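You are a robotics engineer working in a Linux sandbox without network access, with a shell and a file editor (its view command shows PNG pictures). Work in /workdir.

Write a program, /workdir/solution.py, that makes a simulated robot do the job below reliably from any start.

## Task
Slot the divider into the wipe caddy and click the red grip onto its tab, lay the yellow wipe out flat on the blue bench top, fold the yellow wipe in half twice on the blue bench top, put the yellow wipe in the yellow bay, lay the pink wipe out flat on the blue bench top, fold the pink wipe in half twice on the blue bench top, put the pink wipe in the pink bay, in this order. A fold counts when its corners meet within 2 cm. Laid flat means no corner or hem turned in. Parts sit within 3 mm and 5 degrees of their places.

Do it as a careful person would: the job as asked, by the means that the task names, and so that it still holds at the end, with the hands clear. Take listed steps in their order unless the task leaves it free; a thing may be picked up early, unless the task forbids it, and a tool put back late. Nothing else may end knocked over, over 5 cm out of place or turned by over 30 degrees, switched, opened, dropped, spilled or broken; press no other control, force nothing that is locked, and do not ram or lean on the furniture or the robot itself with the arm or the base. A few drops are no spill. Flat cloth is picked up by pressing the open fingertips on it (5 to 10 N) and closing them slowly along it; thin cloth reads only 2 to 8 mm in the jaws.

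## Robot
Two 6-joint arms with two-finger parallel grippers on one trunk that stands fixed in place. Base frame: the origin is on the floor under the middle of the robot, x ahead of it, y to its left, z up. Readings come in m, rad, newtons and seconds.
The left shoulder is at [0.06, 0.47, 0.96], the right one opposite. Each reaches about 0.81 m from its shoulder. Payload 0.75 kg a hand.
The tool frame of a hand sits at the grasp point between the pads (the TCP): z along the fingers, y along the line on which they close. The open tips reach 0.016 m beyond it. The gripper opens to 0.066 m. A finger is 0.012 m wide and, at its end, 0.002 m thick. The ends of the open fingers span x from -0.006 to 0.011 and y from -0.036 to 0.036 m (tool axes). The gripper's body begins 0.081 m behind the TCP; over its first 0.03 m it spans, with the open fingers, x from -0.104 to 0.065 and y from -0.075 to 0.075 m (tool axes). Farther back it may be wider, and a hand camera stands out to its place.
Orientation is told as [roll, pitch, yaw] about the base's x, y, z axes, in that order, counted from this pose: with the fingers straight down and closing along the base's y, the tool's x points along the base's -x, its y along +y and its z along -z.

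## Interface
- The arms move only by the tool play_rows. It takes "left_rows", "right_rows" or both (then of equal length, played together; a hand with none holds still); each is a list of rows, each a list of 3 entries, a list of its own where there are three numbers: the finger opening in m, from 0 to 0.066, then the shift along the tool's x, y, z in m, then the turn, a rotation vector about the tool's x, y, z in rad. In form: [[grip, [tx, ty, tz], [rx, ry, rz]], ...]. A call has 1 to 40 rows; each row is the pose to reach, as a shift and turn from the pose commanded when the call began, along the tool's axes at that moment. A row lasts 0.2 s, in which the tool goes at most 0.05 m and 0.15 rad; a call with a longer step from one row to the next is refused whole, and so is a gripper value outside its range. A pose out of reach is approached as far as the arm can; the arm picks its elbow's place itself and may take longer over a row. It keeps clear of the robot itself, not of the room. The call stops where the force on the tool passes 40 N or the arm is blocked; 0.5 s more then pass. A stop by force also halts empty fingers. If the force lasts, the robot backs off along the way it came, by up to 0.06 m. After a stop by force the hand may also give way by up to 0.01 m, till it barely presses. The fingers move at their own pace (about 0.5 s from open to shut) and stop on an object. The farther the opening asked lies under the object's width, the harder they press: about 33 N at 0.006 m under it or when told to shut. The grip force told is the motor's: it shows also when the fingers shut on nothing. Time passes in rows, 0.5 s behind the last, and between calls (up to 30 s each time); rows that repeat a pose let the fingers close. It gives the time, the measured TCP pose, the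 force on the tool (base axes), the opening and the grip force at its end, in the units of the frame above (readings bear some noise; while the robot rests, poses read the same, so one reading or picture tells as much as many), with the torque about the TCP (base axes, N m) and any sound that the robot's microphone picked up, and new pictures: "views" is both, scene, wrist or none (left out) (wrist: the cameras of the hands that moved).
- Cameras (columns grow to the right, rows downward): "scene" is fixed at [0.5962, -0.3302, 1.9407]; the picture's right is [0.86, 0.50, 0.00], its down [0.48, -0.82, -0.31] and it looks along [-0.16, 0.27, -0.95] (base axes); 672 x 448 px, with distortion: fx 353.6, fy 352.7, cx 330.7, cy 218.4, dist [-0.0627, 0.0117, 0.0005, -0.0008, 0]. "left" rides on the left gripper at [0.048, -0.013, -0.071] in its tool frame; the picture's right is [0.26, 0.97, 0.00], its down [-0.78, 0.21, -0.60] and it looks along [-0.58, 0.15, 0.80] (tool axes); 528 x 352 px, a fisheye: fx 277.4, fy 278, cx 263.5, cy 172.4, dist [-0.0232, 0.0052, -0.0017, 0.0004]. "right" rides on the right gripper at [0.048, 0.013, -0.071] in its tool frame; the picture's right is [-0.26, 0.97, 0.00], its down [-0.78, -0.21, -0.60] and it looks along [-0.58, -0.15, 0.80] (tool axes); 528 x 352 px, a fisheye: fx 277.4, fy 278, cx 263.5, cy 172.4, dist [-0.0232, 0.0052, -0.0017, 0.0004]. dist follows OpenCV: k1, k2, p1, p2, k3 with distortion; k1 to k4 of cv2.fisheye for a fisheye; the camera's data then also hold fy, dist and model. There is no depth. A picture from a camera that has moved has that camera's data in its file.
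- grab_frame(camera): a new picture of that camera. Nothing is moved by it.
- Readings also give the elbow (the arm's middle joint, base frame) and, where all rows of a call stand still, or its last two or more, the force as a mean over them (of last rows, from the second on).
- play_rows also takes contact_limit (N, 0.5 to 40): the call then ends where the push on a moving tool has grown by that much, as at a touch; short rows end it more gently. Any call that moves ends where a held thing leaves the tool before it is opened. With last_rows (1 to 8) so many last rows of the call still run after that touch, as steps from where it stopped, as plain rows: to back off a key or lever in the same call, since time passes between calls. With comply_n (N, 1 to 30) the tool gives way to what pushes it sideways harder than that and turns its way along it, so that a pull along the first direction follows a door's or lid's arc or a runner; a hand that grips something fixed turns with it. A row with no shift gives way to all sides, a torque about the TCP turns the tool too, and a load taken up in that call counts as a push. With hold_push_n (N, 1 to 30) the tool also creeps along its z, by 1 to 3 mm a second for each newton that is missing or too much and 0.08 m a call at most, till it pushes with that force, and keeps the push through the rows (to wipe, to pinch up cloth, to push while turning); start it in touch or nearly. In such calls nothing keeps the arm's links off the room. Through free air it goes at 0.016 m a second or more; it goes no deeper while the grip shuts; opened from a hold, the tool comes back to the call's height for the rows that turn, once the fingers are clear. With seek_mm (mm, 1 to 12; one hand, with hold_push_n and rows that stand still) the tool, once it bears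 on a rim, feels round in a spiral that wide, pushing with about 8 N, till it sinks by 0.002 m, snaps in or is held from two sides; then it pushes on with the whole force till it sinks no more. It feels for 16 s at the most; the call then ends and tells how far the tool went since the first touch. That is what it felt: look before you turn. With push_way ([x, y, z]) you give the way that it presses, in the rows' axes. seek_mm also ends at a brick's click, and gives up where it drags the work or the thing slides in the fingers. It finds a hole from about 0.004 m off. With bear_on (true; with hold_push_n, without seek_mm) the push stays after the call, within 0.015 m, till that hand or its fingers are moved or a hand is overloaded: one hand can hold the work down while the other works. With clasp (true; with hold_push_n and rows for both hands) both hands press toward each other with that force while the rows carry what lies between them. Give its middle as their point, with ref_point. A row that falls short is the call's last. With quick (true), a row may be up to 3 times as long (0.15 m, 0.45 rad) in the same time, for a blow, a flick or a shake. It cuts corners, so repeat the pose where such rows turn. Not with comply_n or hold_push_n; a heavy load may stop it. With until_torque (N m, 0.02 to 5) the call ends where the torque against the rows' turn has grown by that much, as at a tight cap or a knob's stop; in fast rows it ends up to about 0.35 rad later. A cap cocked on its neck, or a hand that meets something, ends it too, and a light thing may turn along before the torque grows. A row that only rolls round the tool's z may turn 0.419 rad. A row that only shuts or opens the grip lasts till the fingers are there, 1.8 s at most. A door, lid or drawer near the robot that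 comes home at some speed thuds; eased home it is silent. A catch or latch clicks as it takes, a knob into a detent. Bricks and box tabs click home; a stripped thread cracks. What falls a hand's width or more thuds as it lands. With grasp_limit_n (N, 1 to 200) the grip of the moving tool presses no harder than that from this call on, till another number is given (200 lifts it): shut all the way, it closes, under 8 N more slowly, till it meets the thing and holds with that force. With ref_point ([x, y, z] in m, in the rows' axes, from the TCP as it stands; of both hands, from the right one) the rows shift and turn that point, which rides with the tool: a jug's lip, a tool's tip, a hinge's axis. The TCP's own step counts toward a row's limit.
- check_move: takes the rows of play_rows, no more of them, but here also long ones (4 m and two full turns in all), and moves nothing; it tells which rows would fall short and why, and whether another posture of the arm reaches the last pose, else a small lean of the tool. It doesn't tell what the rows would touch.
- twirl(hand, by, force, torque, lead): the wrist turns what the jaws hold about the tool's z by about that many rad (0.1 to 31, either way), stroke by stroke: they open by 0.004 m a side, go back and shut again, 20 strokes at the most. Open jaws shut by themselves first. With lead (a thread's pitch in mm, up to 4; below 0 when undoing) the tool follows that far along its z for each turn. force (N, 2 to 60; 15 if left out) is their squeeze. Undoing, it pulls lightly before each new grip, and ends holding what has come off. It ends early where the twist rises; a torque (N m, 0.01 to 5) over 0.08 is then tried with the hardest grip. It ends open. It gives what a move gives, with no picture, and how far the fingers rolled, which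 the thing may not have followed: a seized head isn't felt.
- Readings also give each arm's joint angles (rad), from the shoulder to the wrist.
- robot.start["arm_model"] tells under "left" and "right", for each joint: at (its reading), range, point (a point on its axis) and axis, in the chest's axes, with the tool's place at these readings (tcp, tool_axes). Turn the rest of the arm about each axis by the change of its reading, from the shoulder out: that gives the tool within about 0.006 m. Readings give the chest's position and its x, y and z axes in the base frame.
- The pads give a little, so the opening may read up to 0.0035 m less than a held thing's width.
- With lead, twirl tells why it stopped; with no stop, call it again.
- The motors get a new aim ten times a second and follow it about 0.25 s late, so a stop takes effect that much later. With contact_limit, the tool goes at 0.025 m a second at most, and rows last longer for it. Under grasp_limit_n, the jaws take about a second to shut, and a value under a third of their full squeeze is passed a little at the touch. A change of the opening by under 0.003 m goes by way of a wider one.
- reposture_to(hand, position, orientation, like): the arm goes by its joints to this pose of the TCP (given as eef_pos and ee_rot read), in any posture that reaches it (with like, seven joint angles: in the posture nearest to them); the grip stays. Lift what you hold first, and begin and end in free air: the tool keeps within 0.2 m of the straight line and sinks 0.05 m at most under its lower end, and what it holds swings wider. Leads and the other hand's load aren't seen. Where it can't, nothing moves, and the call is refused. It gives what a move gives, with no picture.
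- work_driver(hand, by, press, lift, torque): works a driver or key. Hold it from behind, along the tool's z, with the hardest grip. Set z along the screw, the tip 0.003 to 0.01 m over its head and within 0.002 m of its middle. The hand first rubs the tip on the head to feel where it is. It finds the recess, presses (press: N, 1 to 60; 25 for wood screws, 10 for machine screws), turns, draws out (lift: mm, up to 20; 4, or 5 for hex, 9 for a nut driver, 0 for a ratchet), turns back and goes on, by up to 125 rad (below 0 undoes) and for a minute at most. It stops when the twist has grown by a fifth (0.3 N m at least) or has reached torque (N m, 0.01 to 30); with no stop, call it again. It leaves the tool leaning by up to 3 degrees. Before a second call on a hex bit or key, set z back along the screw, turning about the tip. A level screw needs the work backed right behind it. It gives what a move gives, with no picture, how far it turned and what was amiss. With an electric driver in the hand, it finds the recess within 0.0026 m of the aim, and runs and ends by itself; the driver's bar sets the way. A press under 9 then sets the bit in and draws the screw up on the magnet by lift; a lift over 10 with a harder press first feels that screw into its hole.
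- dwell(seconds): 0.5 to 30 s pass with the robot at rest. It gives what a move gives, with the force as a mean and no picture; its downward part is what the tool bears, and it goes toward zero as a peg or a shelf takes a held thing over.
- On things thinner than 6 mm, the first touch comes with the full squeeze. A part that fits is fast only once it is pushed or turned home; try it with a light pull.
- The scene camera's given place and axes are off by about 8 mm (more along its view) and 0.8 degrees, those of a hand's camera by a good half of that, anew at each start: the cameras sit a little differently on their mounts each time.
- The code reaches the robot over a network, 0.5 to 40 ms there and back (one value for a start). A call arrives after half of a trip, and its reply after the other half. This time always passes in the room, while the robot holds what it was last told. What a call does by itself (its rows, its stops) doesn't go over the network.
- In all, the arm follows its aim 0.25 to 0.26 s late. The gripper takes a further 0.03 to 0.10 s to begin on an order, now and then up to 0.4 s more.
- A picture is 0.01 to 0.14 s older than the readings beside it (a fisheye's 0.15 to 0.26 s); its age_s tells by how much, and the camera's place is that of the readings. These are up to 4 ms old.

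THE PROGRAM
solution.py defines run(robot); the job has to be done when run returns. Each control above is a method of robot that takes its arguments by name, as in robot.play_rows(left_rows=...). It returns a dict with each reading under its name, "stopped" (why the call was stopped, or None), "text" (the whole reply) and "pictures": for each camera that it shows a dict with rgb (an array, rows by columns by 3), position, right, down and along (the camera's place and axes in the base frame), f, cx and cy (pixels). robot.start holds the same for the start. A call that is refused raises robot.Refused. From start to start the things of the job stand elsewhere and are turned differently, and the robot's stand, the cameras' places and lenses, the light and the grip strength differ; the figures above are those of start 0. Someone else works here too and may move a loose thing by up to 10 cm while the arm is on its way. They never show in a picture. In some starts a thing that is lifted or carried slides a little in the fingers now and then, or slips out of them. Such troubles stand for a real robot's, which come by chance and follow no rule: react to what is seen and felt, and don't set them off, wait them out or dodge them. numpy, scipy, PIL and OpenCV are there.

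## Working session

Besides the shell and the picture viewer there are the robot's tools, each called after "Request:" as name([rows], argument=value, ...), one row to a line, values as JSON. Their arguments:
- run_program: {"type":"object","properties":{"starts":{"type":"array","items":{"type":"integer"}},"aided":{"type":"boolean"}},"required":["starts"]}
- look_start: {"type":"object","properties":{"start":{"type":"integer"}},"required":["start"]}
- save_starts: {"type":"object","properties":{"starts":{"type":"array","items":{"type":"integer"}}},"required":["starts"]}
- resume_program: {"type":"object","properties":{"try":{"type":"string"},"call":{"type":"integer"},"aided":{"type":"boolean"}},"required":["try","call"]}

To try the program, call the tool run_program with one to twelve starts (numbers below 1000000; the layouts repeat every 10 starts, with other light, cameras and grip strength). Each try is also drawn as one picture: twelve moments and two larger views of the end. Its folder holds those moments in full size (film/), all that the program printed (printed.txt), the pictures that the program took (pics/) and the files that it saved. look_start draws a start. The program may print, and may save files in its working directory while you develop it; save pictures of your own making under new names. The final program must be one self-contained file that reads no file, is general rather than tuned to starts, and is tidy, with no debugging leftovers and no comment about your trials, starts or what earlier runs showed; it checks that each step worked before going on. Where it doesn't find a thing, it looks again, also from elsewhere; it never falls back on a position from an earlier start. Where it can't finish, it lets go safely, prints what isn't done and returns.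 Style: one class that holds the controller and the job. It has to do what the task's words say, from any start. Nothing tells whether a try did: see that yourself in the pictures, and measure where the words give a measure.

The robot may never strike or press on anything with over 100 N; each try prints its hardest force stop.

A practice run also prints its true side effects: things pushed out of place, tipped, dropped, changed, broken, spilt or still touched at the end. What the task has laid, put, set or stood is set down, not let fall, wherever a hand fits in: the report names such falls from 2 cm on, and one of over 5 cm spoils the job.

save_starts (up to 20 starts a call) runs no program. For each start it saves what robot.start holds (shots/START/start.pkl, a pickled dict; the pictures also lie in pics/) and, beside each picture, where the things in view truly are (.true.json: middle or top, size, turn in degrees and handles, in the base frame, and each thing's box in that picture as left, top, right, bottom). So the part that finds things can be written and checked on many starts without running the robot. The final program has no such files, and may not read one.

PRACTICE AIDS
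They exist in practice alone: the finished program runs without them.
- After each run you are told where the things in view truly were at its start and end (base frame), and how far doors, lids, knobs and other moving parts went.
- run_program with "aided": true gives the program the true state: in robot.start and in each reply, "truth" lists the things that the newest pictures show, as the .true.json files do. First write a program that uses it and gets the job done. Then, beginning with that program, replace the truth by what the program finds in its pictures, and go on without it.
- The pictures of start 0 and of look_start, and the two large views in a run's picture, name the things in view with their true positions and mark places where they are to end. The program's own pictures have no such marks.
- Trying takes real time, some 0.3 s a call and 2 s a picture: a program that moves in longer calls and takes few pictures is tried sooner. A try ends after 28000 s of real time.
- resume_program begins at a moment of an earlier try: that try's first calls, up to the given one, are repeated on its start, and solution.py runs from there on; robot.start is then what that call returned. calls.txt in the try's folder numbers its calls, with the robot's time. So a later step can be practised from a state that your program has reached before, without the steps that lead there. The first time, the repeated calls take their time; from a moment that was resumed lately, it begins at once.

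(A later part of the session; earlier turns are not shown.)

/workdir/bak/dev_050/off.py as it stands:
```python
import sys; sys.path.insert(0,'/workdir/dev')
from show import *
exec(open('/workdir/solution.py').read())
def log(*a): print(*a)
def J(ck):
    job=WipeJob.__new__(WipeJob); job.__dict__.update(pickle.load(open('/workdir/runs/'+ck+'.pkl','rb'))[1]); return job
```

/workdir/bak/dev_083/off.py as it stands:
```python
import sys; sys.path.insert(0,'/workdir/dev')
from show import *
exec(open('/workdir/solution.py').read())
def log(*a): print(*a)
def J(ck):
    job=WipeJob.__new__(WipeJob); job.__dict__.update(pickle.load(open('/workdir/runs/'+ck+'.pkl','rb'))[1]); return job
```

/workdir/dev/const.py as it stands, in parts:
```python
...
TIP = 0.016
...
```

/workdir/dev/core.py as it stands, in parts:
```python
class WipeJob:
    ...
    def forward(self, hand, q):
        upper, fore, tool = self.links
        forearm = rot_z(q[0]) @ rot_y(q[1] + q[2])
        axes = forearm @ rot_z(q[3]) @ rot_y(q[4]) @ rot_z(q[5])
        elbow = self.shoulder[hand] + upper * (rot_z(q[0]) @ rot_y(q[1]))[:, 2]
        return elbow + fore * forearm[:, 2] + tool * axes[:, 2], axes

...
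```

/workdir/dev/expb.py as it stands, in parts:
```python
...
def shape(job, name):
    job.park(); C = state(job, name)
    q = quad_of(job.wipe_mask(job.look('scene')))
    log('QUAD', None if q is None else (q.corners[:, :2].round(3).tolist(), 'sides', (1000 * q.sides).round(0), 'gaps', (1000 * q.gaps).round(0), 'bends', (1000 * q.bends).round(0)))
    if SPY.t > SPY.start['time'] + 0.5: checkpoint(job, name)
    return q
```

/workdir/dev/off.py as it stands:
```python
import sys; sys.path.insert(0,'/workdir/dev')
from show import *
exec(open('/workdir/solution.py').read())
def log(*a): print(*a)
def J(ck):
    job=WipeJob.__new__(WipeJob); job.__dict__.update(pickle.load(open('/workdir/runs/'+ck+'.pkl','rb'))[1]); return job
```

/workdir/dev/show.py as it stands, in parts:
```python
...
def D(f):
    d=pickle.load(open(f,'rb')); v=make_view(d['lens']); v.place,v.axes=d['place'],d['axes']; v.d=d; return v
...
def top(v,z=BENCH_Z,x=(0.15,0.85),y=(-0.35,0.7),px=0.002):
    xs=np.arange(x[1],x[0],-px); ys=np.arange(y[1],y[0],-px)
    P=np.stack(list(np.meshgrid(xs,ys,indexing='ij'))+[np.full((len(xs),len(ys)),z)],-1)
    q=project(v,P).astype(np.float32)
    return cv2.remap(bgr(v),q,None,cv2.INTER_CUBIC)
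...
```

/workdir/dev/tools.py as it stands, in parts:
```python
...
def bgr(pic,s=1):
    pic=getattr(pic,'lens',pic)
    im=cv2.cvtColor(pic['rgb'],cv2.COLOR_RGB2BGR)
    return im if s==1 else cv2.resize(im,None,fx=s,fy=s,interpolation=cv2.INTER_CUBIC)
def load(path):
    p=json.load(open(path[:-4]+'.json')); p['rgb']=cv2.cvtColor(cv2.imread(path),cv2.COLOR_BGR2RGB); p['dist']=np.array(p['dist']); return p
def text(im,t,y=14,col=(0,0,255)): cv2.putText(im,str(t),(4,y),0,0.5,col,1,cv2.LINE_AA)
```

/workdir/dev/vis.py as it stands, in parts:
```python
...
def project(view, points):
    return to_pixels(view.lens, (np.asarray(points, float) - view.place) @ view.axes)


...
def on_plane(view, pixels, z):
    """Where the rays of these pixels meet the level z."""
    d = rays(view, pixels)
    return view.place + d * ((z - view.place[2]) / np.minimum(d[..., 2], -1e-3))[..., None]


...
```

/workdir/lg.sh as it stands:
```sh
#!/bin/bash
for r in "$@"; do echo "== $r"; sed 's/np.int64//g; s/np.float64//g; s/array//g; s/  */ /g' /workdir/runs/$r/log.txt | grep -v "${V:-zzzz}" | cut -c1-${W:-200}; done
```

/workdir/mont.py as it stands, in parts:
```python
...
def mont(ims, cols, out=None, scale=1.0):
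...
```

```bash
cd /workdir && python3 - <<'E'
import sys; sys.path.insert(0,'/workdir/dev')
from show import *
ims=[]
for run in ['084_start1','084_start2','084_start5','084_start8']:
    fs=sorted(glob.glob('/workdir/runs/%s/dbg/*scene.pkl'%run),key=lambda f:int(f.split('/')[-1].split('_')[0]))
    fs=[f for f in fs if int(f.split('/')[-1].split('_')[0])>=26][-100:]
    for f in fs[:12]:
        v=D(f); w=v.d['caddy'][1]+0.1
        im=top(v,x=(0.2,0.72),y=(w-0.03,w+0.75),px=0.002)
        t=v.d['truth']['yellow wipe']
        for k,p in enumerate(t['own_corners']):
            q=on_plane(v,project(v,np.array(p)),0.74)
            cv2.circle(im,(int((w+0.75-q[1])/0.002),int((0.72-q[0])/0.002)),4,[(0,0,255),(0,255,0),(255,0,0),(255,255,255)][k],1)
        text(im,run[-1]+':'+f.split('/')[-1][:3]); ims.append(cv2.resize(im,(390,260)))
    while len(ims)%4: ims.append(np.zeros_like(ims[0]))
print(len(ims))
mont(ims[:24],4,'/workdir/v/m.png',1.0)
E
```

```text
48
```

View /workdir/v/m.png

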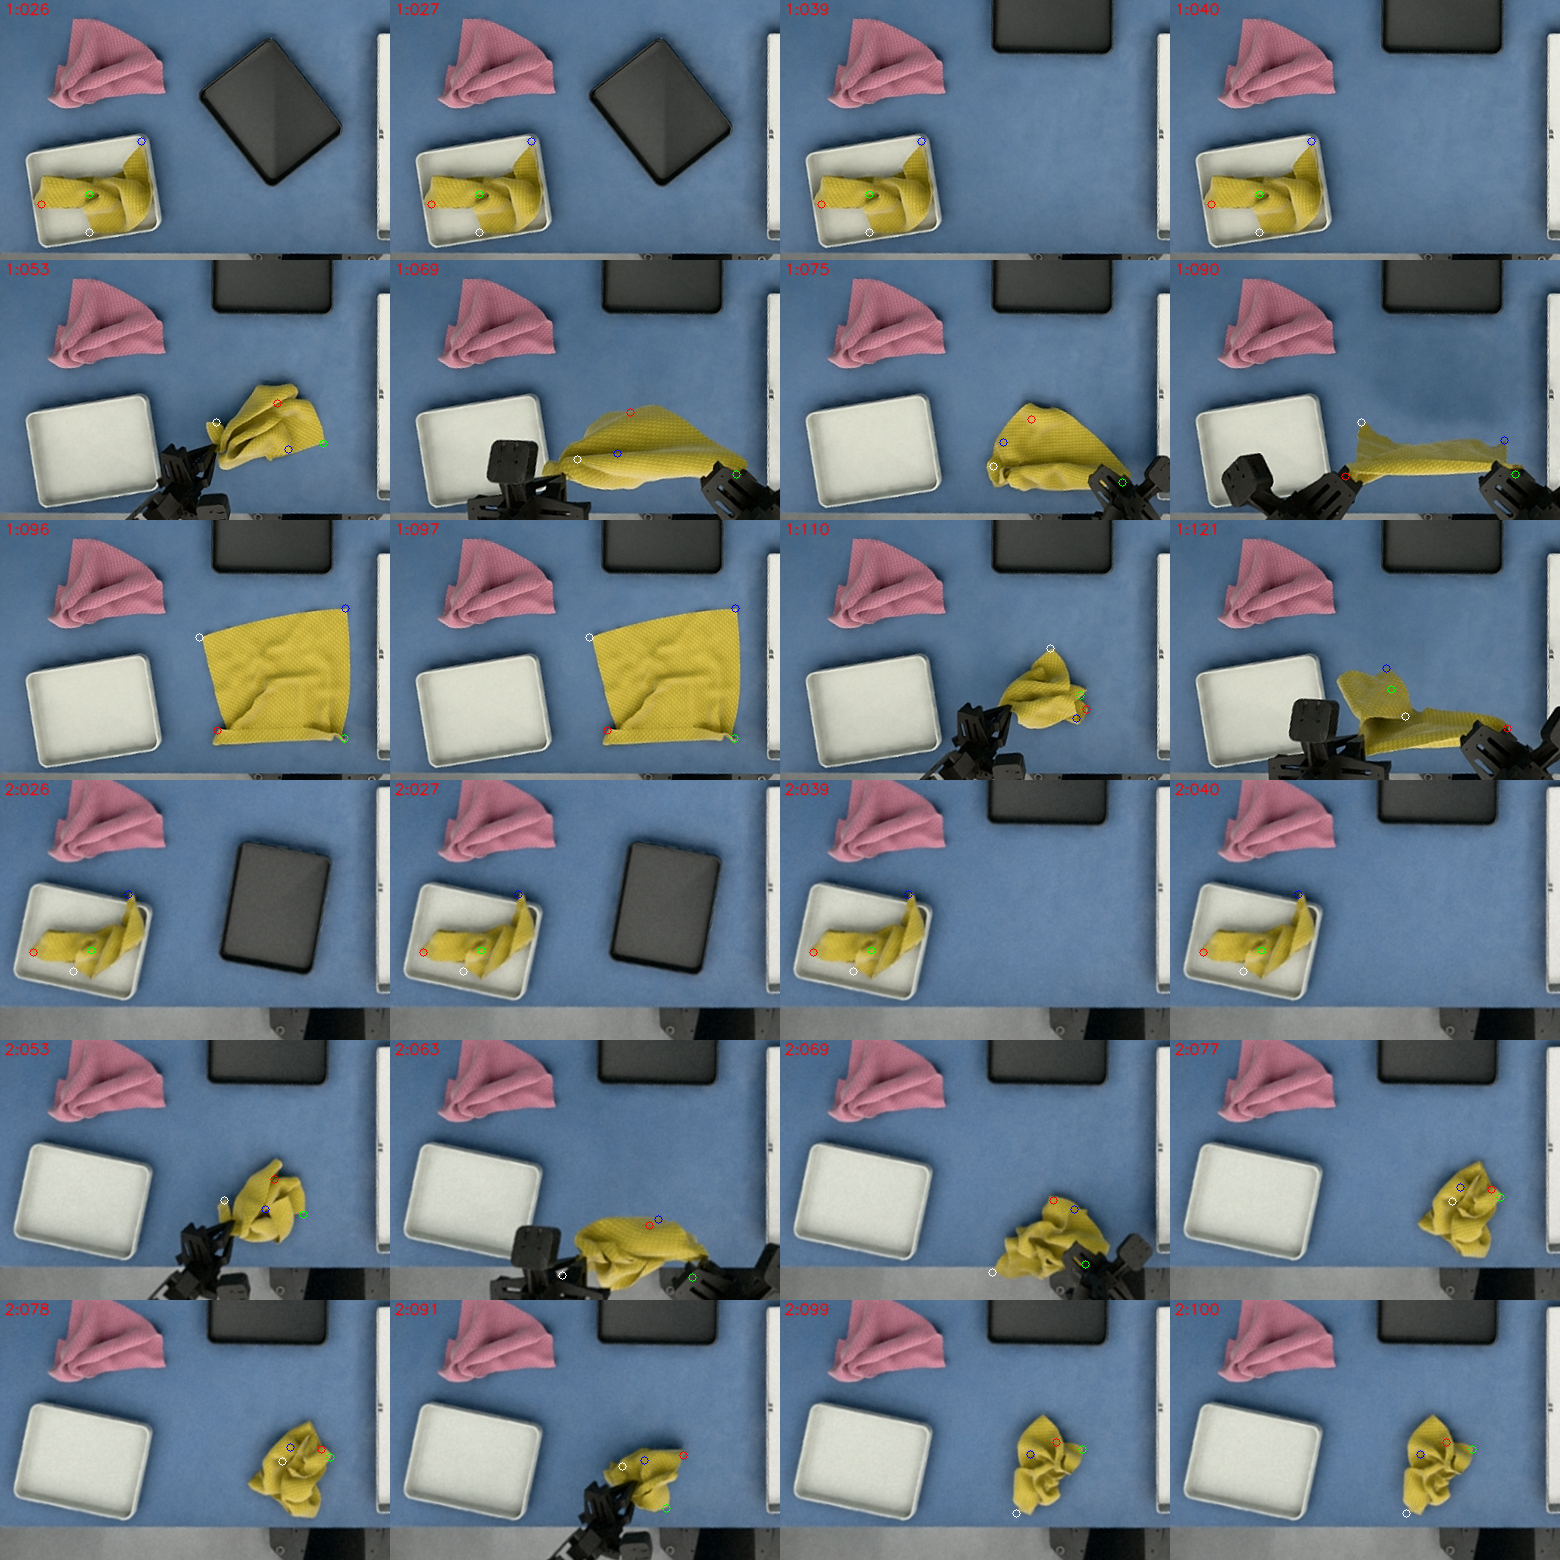

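```bash
cd /workdir && cat > dev/tops.py <<'E'
import sys; sys.path.insert(0,'/workdir/dev')
from show import *
# tops.py cols scale first[-last] colour runs...
cols,scale=int(sys.argv[1]),float(sys.argv[2]); a,b=map(int,(sys.argv[3].split('-')+['99999'])[:2]); ims=[]
for run in sys.argv[5:]:
    num=lambda f:int(f.split('/')[-1].split('_')[0])
    for f in sorted(glob.glob('/workdir/runs/%s/dbg/*scene.pkl'%run),key=num):
        if not a<=num(f)<=b: continue
        v=D(f); w=v.d['caddy'][1]+0.1; y0,y1=map(float,os.environ.get('Y','-0.05,0.47').split(','))
        im=top(v,x=(0.2,0.72),y=(w+y0,w+y1),px=0.002)
        for col in sys.argv[4].split(','):
          t=v.d['truth'].get(col+' wipe')
          for k,p in enumerate(t['own_corners'] if t else []):
            q=on_plane(v,project(v,np.array(p)),0.74)
            cv2.circle(im,(int((w+y1-q[1])/0.002),int((0.72-q[0])/0.002)),4,[(0,0,255),(0,255,0),(255,0,0),(255,255,255)][k],1)
        text(im,run.split('start')[1]+':%d'%num(f)); ims.append(im)
    if os.environ.get('ROW'):
        while len(ims)%cols: ims.append(np.zeros_like(ims[0]))
ims=[cv2.resize(i,ims[0].shape[1::-1]) for i in ims]
mont(ims,cols,'/workdir/v/m.png',scale)
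E
python3 dev/tops.py 6 1.0 50-230 yellow 084_start1 084_start8; V='CHECK\|trays\|down\|fit_c' W=170 ./lg.sh 084_start5 | head -30
```

```text
== 084_start5
[25 56s 85r] steady True
[26 56s 87r] SCRATCH
[33 70s 137r] pinched [0.004]
[37 87s 223r] length 0.19877944002654258 [[46, 53, -143], [5, -48, -196], [12, -56, -110], [-40, 68, -47]]
[43 100s 306r] catch right scene->wrist [2. 1.] out -1.55 truth (1, [-1, 0, 1])
[47 106s 347r] pinched [0.0024]
[52 113s 388r] span 0.220 reached 0.2100 [0.0035, 0.0024] [[0.422, 0.127, 0.897], [0.412, -0.069, 1.054], [0.386, 0.048, 0.987], [0.349, 0.167, 1.01]]
[58 130s 461r] TROUBLE no corner of the wipe shows
[66 157s 542r] STATE yellow [[459, -20, 3], [392, -15, 48], [323, -12, 5], [319, -21, 1]] open 0.2 top 63 sides [140, 81, 81, 11] xy 140 3d 140
[66 157s 542r] QUAD ([[301, -78], [414, -88], [449, 20], [341, 97]], 'sides', [113, 114, 132, 179], 'gaps', [9, 13, 15, 40], 'bends', [5, 31, 32, 4])
[66 157s 542r] SCRATCH
[73 172s 603r] pinched [0.0088]
[77 190s 692r] length 0.15 [[69, -27, 4], [-15, 15, 40], [-14, -43, -131], [26, -8, -123]]
[83 203s 753r] catch right scene->wrist [6. 1.] out -1.49 truth (2, [9, 0, 1])
[87 209s 784r] pinched [0.0015]
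[90 214s 819r] span 0.200 reached 0.1663 [0.0055, 0.0018] [[0.473, 0.107, 1.035], [0.387, 0.119, 1.097], [0.418, -0.049, 1.053], [0.443, 0.088, 0.913]]
[92 224s 907r] TROUBLE the wipe is not in the fingers
[100 255s 1082r] STATE yellow [[458, 53, 1], [383, 74, 73], [397, 32, 1], [402, 116, 1]] open 0.16 top 73 sides [84, 106, 85, 84] xy 84 3d 106
[100 255s 1082r] QUAD None
[100 255s 1082r] SCRATCH
[107 274s 1151r] pinched [0.0077]
[111 291s 1244r] length 0.15 [[57, -25, -1], [-20, 21, 17], [35, -37, -101], [8, 38, -119]]
[117 304s 1319r] TROUBLE the wipe's corner is not where it was
[125 325s 1400r] STATE yellow [[449, 53, 3], [364, 83, 32], [394, 36, 9], [394, 115, 1]] open 0.17 top 66 sides [83, 95, 60, 79] xy 90 3d 95
[125 325s 1400r] QUAD None
[125 325s 1400r] Traceback (most recent call last):
 File "solution.py", line 1889, in run
 exec(open('/workdir/cmd.txt').read(), {**globals(), 'job': job, 'start': start})
 ~~~~^^^^^^^^^^^^^^^^^^^^^^^^^^^^^^^^^^^^^^^^^^^^^^^^^^^^^^^^^^^^^^^^^^^^^^^^^^^^
```

View /workdir/v/m.png

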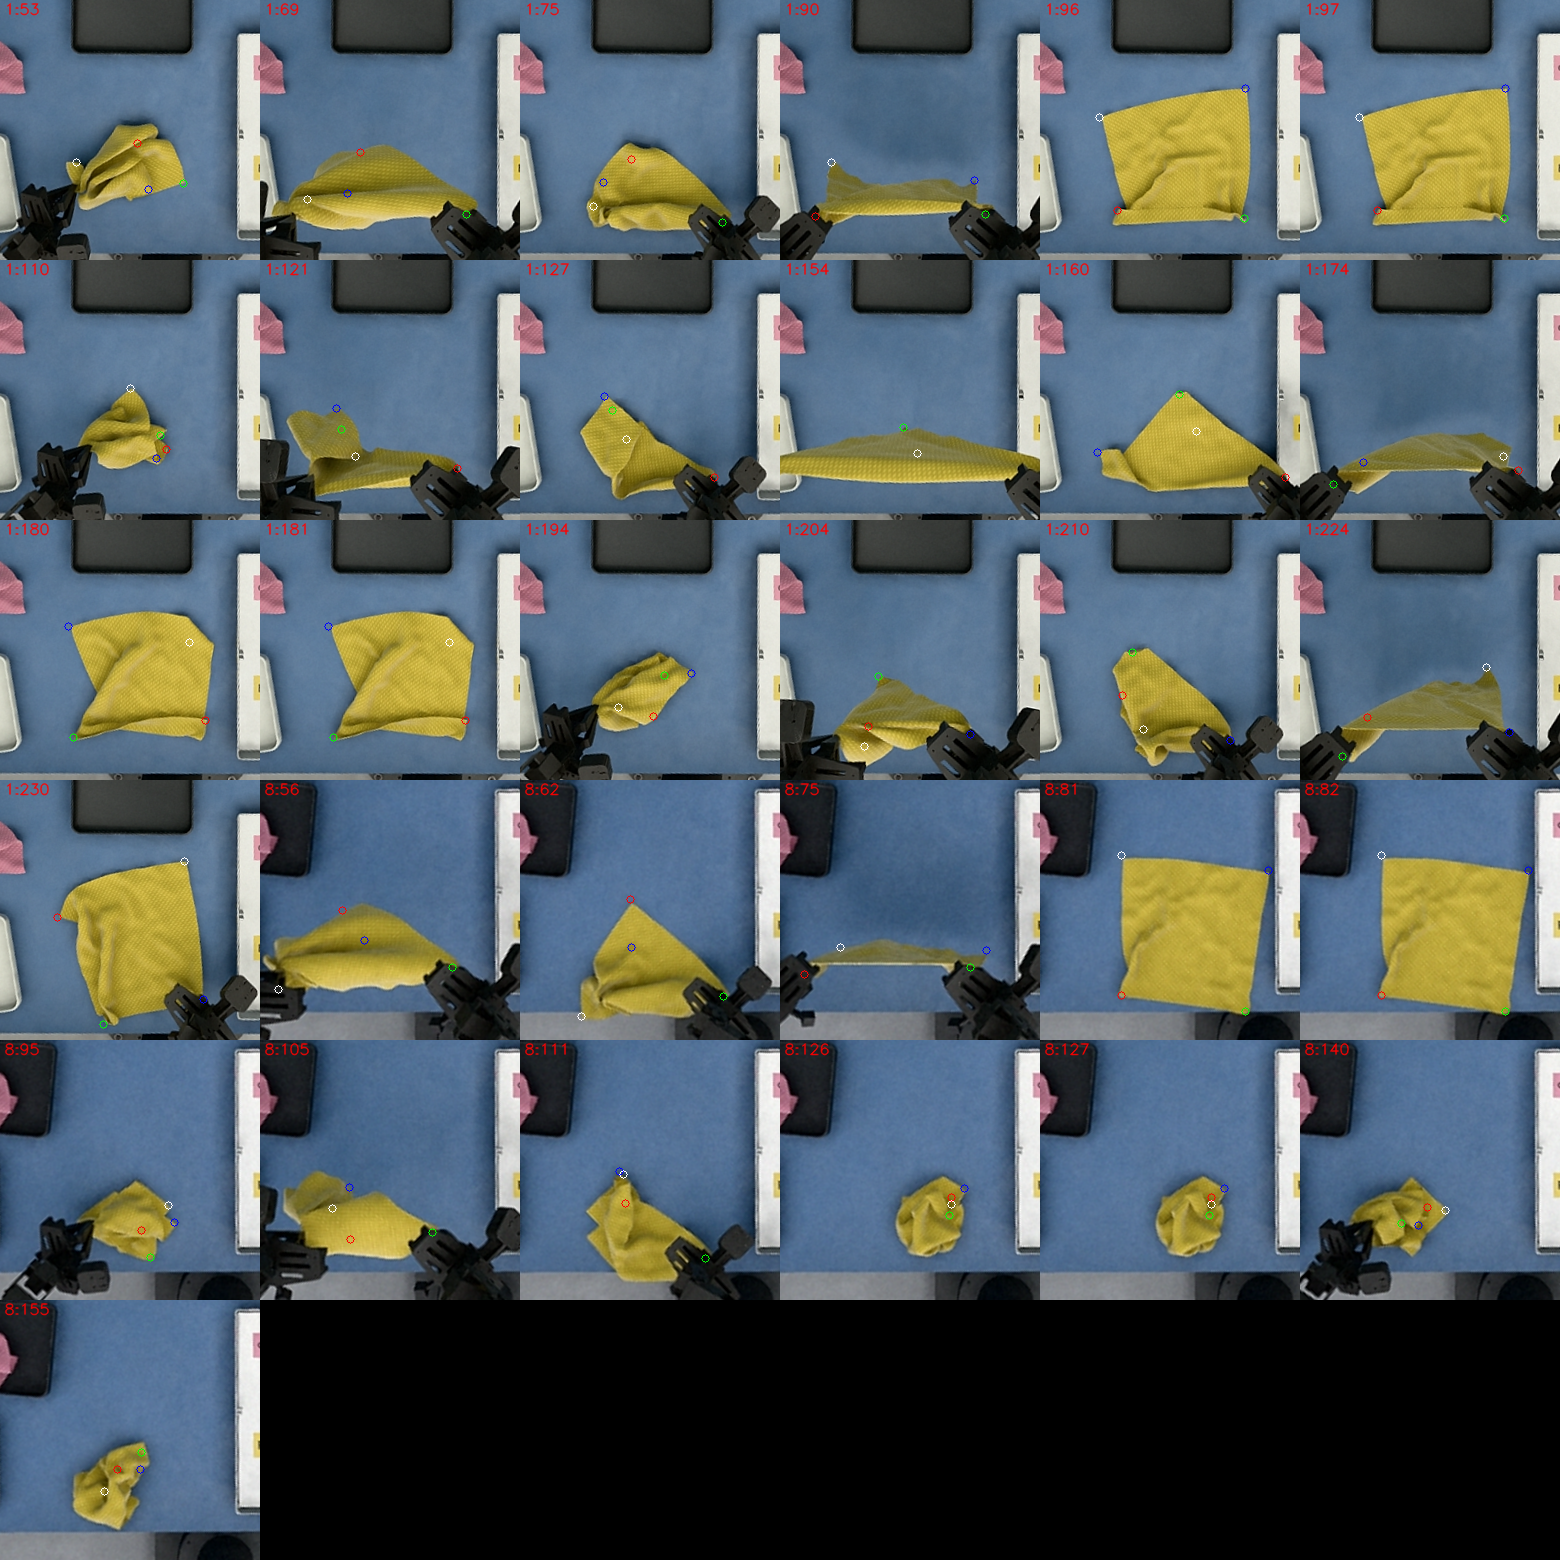

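```bash
cd /workdir && python3 - <<'E'
import sys; sys.path.insert(0,'/workdir/dev')
from show import *
ims=[]
for r,n in (('084_start8','075'),('084_start8','081'),('084_start1','096'),('084_start1','180')):
    v=D('/workdir/runs/%s/dbg/%s_scene.pkl'%(r,n)); w=v.d['caddy'][1]+0.1
    ims.append(top(v,x=(0.22,0.62),y=(w-0.02,w+0.42),px=0.0008))
for r,n in (('084_start8','065'),('084_start1','163')):
    v=D('/workdir/runs/%s/dbg/%s_left.pkl'%(r,n)); ims.append(cv2.resize(bgr(v)[::-1,::-1],(ims[0].shape[1],ims[0].shape[0])))
mont([cv2.resize(i,ims[0].shape[1::-1]) for i in ims],3,'/workdir/v/m.png',1.0)
E
python3 - <<'E'
import pickle,numpy as np,sys
sys.path.insert(0,'/workdir/dev')
exec(open('/workdir/dev/off.py').read())
for run,ck in (('084_start8','084_start8/ck_81'),('084_start1','084_start1/ck_96')):
    job=J(ck); f=open('/workdir/runs/%s/plays.pkl'%run,'rb'); rows={}
    while True:
        try: r=pickle.load(f)
        except EOFError: break
        rows.setdefault(r[0],{})[r[1]]=r
    for n in sorted(rows):
        if len(rows[n])==2 and (n in range(48,57) or n in range(70,76) if '8'==run[-1] else n in range(134,155) or n in range(168,175)):
            tip=lambda h,q:(lambda p:p[0]+TIP*p[1][:,2])(job.forward(h,q+job.offset[h]))
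            a=np.linalg.norm(tip('left',rows[n]['left'][2])-tip('right',rows[n]['right'][2])); b=np.linalg.norm(tip('left',rows[n]['left'][4])-tip('right',rows[n]['right'][4]))
            print(run,n,'goal %.4f reached %.4f lag %.4f'%(b,a,b-a),np.round(rows[n]['left'][5],1),np.round(rows[n]['right'][5],1))
E
```

```text
084_start8 48 goal 0.1900 reached 0.1924 lag -0.0024 [-8.8  6.  -6. ] [ 9.1 14.3  4.3]
084_start8 49 goal 0.2000 reached 0.2024 lag -0.0024 [ 9.4 -8.1  4.1] [-3.1 -2.2 -0.7]
084_start8 50 goal 0.2100 reached 0.2103 lag -0.0003 [ 9.  -7.9  4.1] [2.3 4.6 0.9]
084_start8 51 goal 0.2200 reached 0.2208 lag -0.0008 [ 6.5 -7.9  3.6] [ -9.3 -11.6  -7.5]
084_start8 52 goal 0.2300 reached 0.2302 lag -0.0002 [ 9.3 -8.6  3.8] [ -8.2 -11.6  -7.2]
084_start8 53 goal 0.2400 reached 0.2375 lag 0.0025 [ 9.4 -8.9  5.4] [13.5 19.4  7.4]
084_start8 54 goal 0.2500 reached 0.2453 lag 0.0047 [ 7.1 -7.8  4. ] [-6.1 -5.6 -5.7]
084_start8 55 goal 0.2600 reached 0.2521 lag 0.0079 [ 5.5 -5.9  0.6] [-8.3 -9.  -7.7]
084_start8 70 goal 0.2118 reached 0.2152 lag -0.0034 [-0.8  0.3 -5. ] [12.1 18.6  7.1]
084_start8 71 goal 0.2218 reached 0.2243 lag -0.0025 [ 8.6 -6.3  3.8] [-4.2 -3.6 -2.9]
084_start8 72 goal 0.2318 reached 0.2322 lag -0.0004 [ 8.7 -6.9  4.4] [ -9.4 -11.   -7.4]
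084_start8 73 goal 0.2418 reached 0.2381 lag 0.0037 [ 9.3 -8.6  4. ] [-5.  -5.2 -4.3]
084_start8 74 goal 0.2518 reached 0.2433 lag 0.0085 [ 7.8 -8.8  3.5] [13.  20.4  5.9]
084_start1 135 goal 0.2184 reached 0.2174 lag 0.0010 [-9.   8.4 -6. ] [-12.7 -13.   -9.4]
084_start1 136 goal 0.2284 reached 0.2244 lag 0.0040 [ 11.7 -10.9   4.9] [14.  15.1  7.7]
084_start1 137 goal 0.2384 reached 0.2351 lag 0.0033 [ 10.7 -11.3   5.4] [12.1 15.   7.1]
084_start1 138 goal 0.2484 reached 0.2458 lag 0.0027 [ 10.6 -10.7   5.5] [13.3 14.   6.7]
084_start1 139 goal 0.2584 reached 0.2551 lag 0.0034 [10.3 -9.9  5.6] [12.6 14.4  6.5]
084_start1 140 goal 0.2684 reached 0.2648 lag 0.0036 [ 10.3 -10.    5. ] [12.8 13.1  6.3]
084_start1 141 goal 0.2784 reached 0.2751 lag 0.0033 [10.8 -9.2  5.2] [12.1 13.9  6.2]
084_start1 142 goal 0.2884 reached 0.2859 lag 0.0025 [ 9.5 -9.7  5. ] [12.5 13.4  7.1]
084_start1 143 goal 0.2984 reached 0.2951 lag 0.0033 [ 9.9 -9.   5.6] [11.3 12.2  5.9]
084_start1 144 goal 0.3084 reached 0.3043 lag 0.0041 [ 8.5 -9.9  5.2] [11.  12.9  6. ]
084_start1 145 goal 0.3184 reached 0.3159 lag 0.0025 [ 9.7 -8.6  5. ] [10.8 12.   6. ]
084_start1 146 goal 0.3284 reached 0.3256 lag 0.0029 [10.  -9.7  5.4] [11.4 10.7  6.3]
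084_start1 147 goal 0.3384 reached 0.3357 lag 0.0027 [10.7 -8.6  3.7] [10.4 11.7  6.2]
084_start1 148 goal 0.3484 reached 0.3459 lag 0.0026 [10.3 -8.   4.6] [11.  12.1  5.8]
084_start1 149 goal 0.3584 reached 0.3561 lag 0.0023 [ 9.2 -8.4  3.9] [11.8 11.   5.5]
084_start1 150 goal 0.3684 reached 0.3654 lag 0.0030 [10.9 -8.3  4.3] [10.8 11.4  3.7]
084_start1 151 goal 0.3784 reached 0.3740 lag 0.0044 [ 9.7 -8.7  4.3] [10.9 11.3  5.3]
084_start1 152 goal 0.3884 reached 0.3828 lag 0.0056 [ 9.6 -8.7  5.1] [10.7 10.7  5. ]
084_start1 153 goal 0.3984 reached 0.3895 lag 0.0089 [ 9.2 -7.8  3.4] [ 9.9 10.7  4.7]
084_start1 168 goal 0.2104 reached 0.2075 lag 0.0029 [ 2.  -2.1 -4.5] [-13.  -12.6  -8.8]
084_start1 169 goal 0.2204 reached 0.2161 lag 0.0043 [ 10.5 -10.5   5.9] [12.2 15.2  8.4]
084_start1 170 goal 0.2304 reached 0.2274 lag 0.0030 [ 10.7 -11.5   5.9] [13.8 16.1  7.4]
084_start1 171 goal 0.2404 reached 0.2371 lag 0.0034 [ 11.  -11.3   5.2] [11.8 15.3  7.1]
084_start1 172 goal 0.2504 reached 0.2447 lag 0.0057 [ 10.1 -11.    6.8] [12.5 13.8  6.5]
084_start1 173 goal 0.2604 reached 0.2489 lag 0.0115 [ 10.3 -12.5   4.4] [11.8 16.1  6.8]
```

View /workdir/v/m.png

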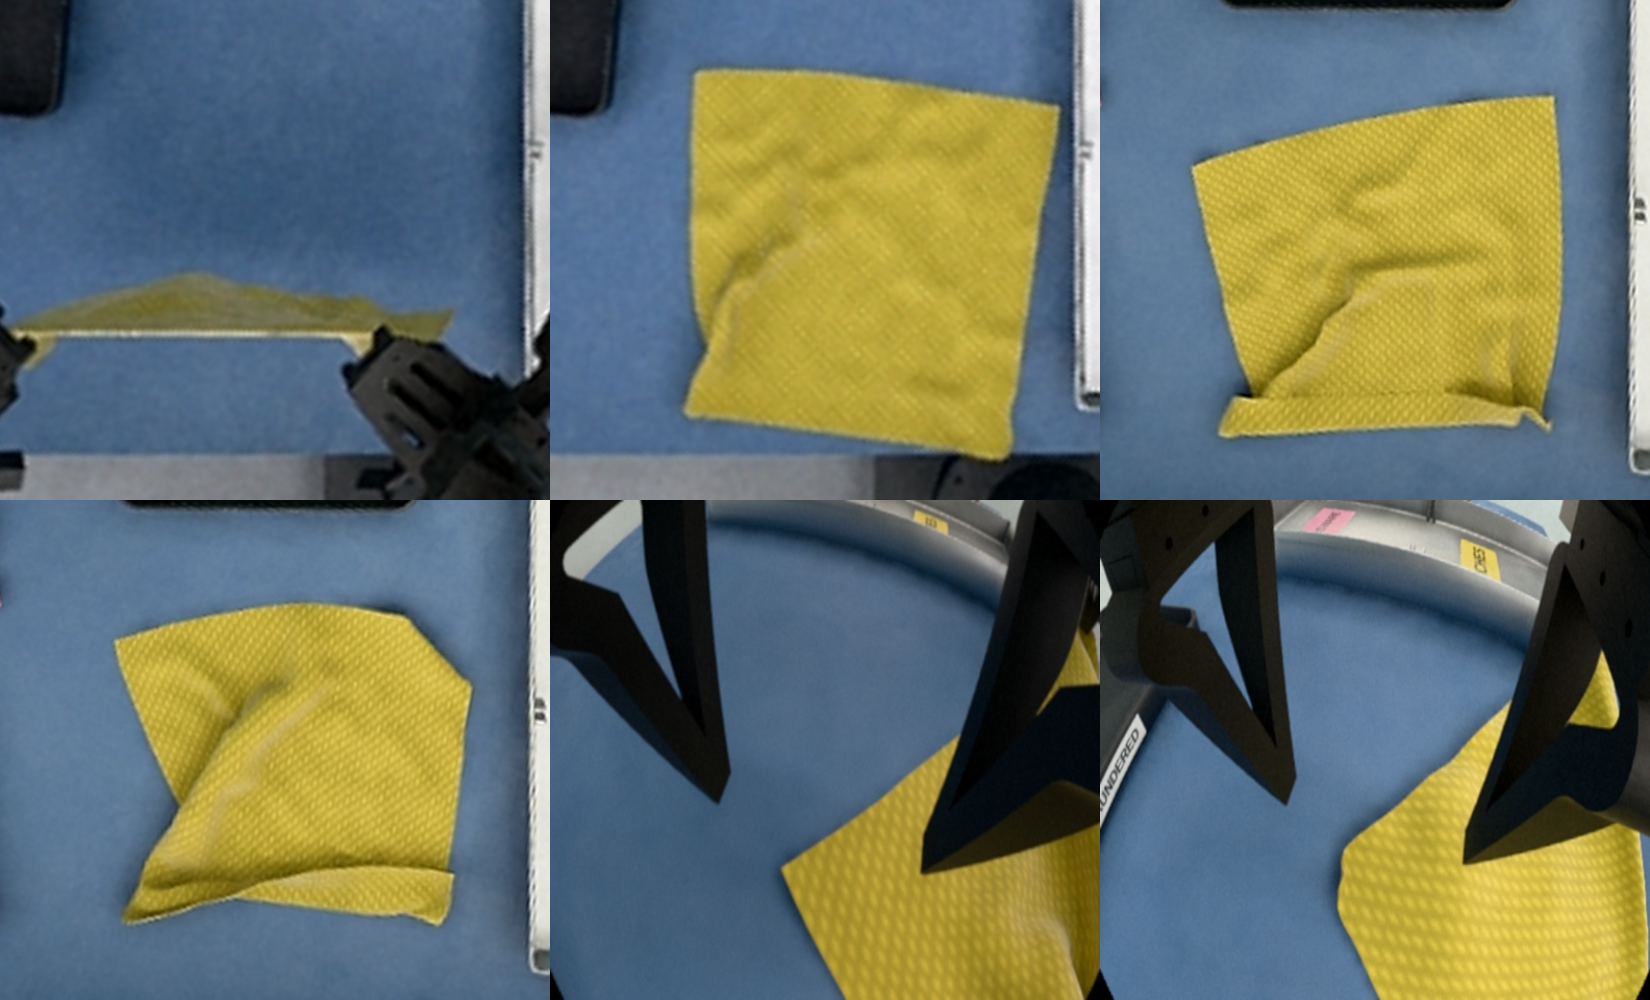

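```bash
cd /workdir && diff bak/dev_050/spread.py dev/spread.py | head -150; for r in 050_start1 050_start2 050_start6; do V='CHECK\|trays\|down\|fit_c\|rim\|tray' W=170 ./lg.sh $r | head -18; done; ls runs | grep ^050
```

```text
120c120
<             span += 0.015
---
>             span += 0.01
125c125
<             if reached < span - 0.009 or span > 1.42 * WIPE:
---
>             if reached < span - 0.007 or span > 1.42 * WIPE:
131a132,134
>         while any(self.stance(hand, mark[:3], mark[3]) is None
>                   for hand, mark in self.pair_marks(self.site + [0.035 + start, 0, longest + 0.03], span).items()):
>             start -= 0.01
== 050_start1
[25 58s 64r] steady True
[39 79s 91r] SCRATCH
[46 92s 129r] pinched [0.0025]
[50 109s 195r] length 0.2326766446718298 [[50, 40, -171], [7, -32, -229], [-32, -65, -134], [-30, 12, -70]]
[56 122s 247r] catch right scene->wrist [-4. -2.] out -1.46 truth (1, [0, 0, 2])
[60 129s 273r] pinched [0.0018]
[69 139s 320r] span 0.295 reached 0.2834 [0.0023, 0.0017] [[0.427, 0.09, 0.886], [0.404, -0.118, 1.071], [0.408, 0.109, 0.913], [0.4, 0.167, 0.983]]
[78 161s 407r] catch left scene->wrist [2. 4.] out 0.19 truth (0, [1, -1, 3])
[82 167s 425r] pinched [0.0017]
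[88 174s 449r] span 0.282 reached 0.2634 [0.0014, 0.0017] [[0.398, 0.153, 1.07], [0.403, -0.109, 1.07], [0.38, -0.122, 0.795], [0.395, 0.166, 0.781]]
[94 193s 498r] STATE yellow [[273, 163, 7], [260, -123, 10], [541, -149, 1], [561, 146, 10]] open 0.97 top 19 sides [289, 286, 282, 296] xy 411 3d 411
[94 193s 498r] QUAD ([[262, -122], [542, -151], [568, 144], [273, 159]], 'sides', [281, 295, 295, 282], 'gaps', [1, 2, 8, 3], 'bends', [5, 3, 4, 3])
[98 202s 510r] corner left 4 3 truth (0, [3, 0, 7])
[99 202s 511r] corner right 1 0 truth (1, [-1, -1, 10])
[103 208s 531r] pinched [0.0017, 0.0017]
[106 213s 548r] corner left -8 None truth (3, [-7, 0, 9])
[107 213s 550r] corner right 1 0 truth (2, [0, 1, 1])
== 050_start2
[25 58s 65r] steady True
[39 83s 99r] SCRATCH
[46 100s 158r] pinched [0.0038]
[50 117s 229r] length 0.21066651289223415 [[35, 41, -135], [-23, -31, -209], [25, -32, -208], [-2, 52, -12]]
[56 131s 290r] catch right scene->wrist [ 6. -1.] out -1.34 truth (2, [-10, -2, 7])
[60 137s 315r] pinched [0.0019]
[64 143s 349r] span 0.220 reached 0.2103 [0.0034, 0.0021] [[0.427, 0.218, 0.915], [0.45, 0.107, 0.856], [0.406, -0.03, 1.064], [0.37, 0.204, 1.032]]
[73 166s 434r] catch left scene->wrist [ 4. -0.] out 0.01 truth (1, [-2, 0, 1])
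[77 172s 453r] pinched [0.0025]
[84 182s 486r] span 0.281 reached 0.2669 [0.0025, 0.0019] [[0.34, 0.211, 0.795], [0.414, 0.209, 1.059], [0.408, -0.057, 1.067], [0.423, -0.055, 0.779]]
[90 201s 537r] STATE yellow [[534, 267, 1], [265, 203, 11], [296, -69, 6], [586, -23, 2]] open 0.95 top 15 sides [295, 277, 274, 294] xy 412 3d 412
[90 201s 537r] QUAD ([[307, -75], [591, -24], [538, 268], [269, 190]], 'sides', [288, 297, 280, 268], 'gaps', [3, 6, 8, 7], 'bends', [1, 3, 5, 4])
[94 208s 547r] catch right scene->wrist [-1. 2.] out -0.61 truth (3, [-4, -1, 2])
[95 208s 549r] catch left scene->wrist [-1. -3.] out 1.02 truth (0, [-3, 1, 1])
[99 214s 566r] pinched [0.0019, 0.0019]
[105 222s 590r] span 0.285 reached 0.2700 [0.0019, 0.0019] [[0.414, 0.212, 1.066], [0.406, 0.201, 0.786], [0.404, -0.082, 0.786], [0.417, -0.064, 1.053]]
[105 222s 590r] RELAY
== 050_start6
[25 58s 64r] steady True
[39 79s 102r] SCRATCH
[46 93s 142r] pinched [0.0037]
[50 110s 211r] length 0.22089167485063343 [[64, 37, -172], [24, -37, -222], [49, -30, -82], [-35, 51, -28]]
[56 124s 270r] catch right scene->wrist [-0. -1.] out -1.80 truth (1, [1, -2, 1])
[60 130s 291r] pinched [0.0016]
[68 139s 336r] span 0.280 reached 0.2692 [0.0035, 0.0016] [[0.461, 0.088, 0.901], [0.41, -0.114, 1.069], [0.376, 0.056, 1.027], [0.35, 0.168, 1.021]]
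[77 163s 425r] catch left scene->wrist [5. 5.] out 0.13 truth (0, [1, 0, 2])
[81 169s 443r] pinched [0.0016]
[86 177s 469r] span 0.266 reached 0.2567 [0.0014, 0.0016] [[0.405, 0.155, 1.068], [0.408, -0.107, 1.071], [0.362, -0.112, 0.791], [0.389, 0.172, 0.777]]
[92 195s 517r] STATE yellow [[277, 164, 11], [255, -121, 14], [536, -147, 1], [567, 145, 2]] open 0.97 top 16 sides [291, 286, 282, 294] xy 410 3d 410
[92 195s 517r] QUAD ([[258, -117], [534, -147], [569, 145], [276, 166]], 'sides', [278, 293, 293, 283], 'gaps', [4, 3, 7, 8], 'bends', [2, 2, 4, 3])
[92 195s 517r] TROUBLE the wipe's corner is out of reach
[99 202s 526r] STATE yellow [[277, 164, 11], [255, -121, 14], [536, -147, 1], [567, 145, 2]] open 0.97 top 16 sides [291, 286, 282, 294] xy 410 3d 410
[99 202s 526r] QUAD ([[258, -117], [534, -147], [569, 144], [276, 166]], 'sides', [278, 293, 293, 284], 'gaps', [3, 3, 7, 8], 'bends', [2, 2, 4, 3])
[99 202s 526r] TROUBLE the wipe's corner is out of reach
[106 208s 534r] STATE yellow [[277, 164, 11], [255, -121, 14], [536, -147, 1], [567, 145, 2]] open 0.97 top 16 sides [291, 286, 282, 294] xy 410 3d 410
050_start1
050_start2
050_start6
050_start8
```

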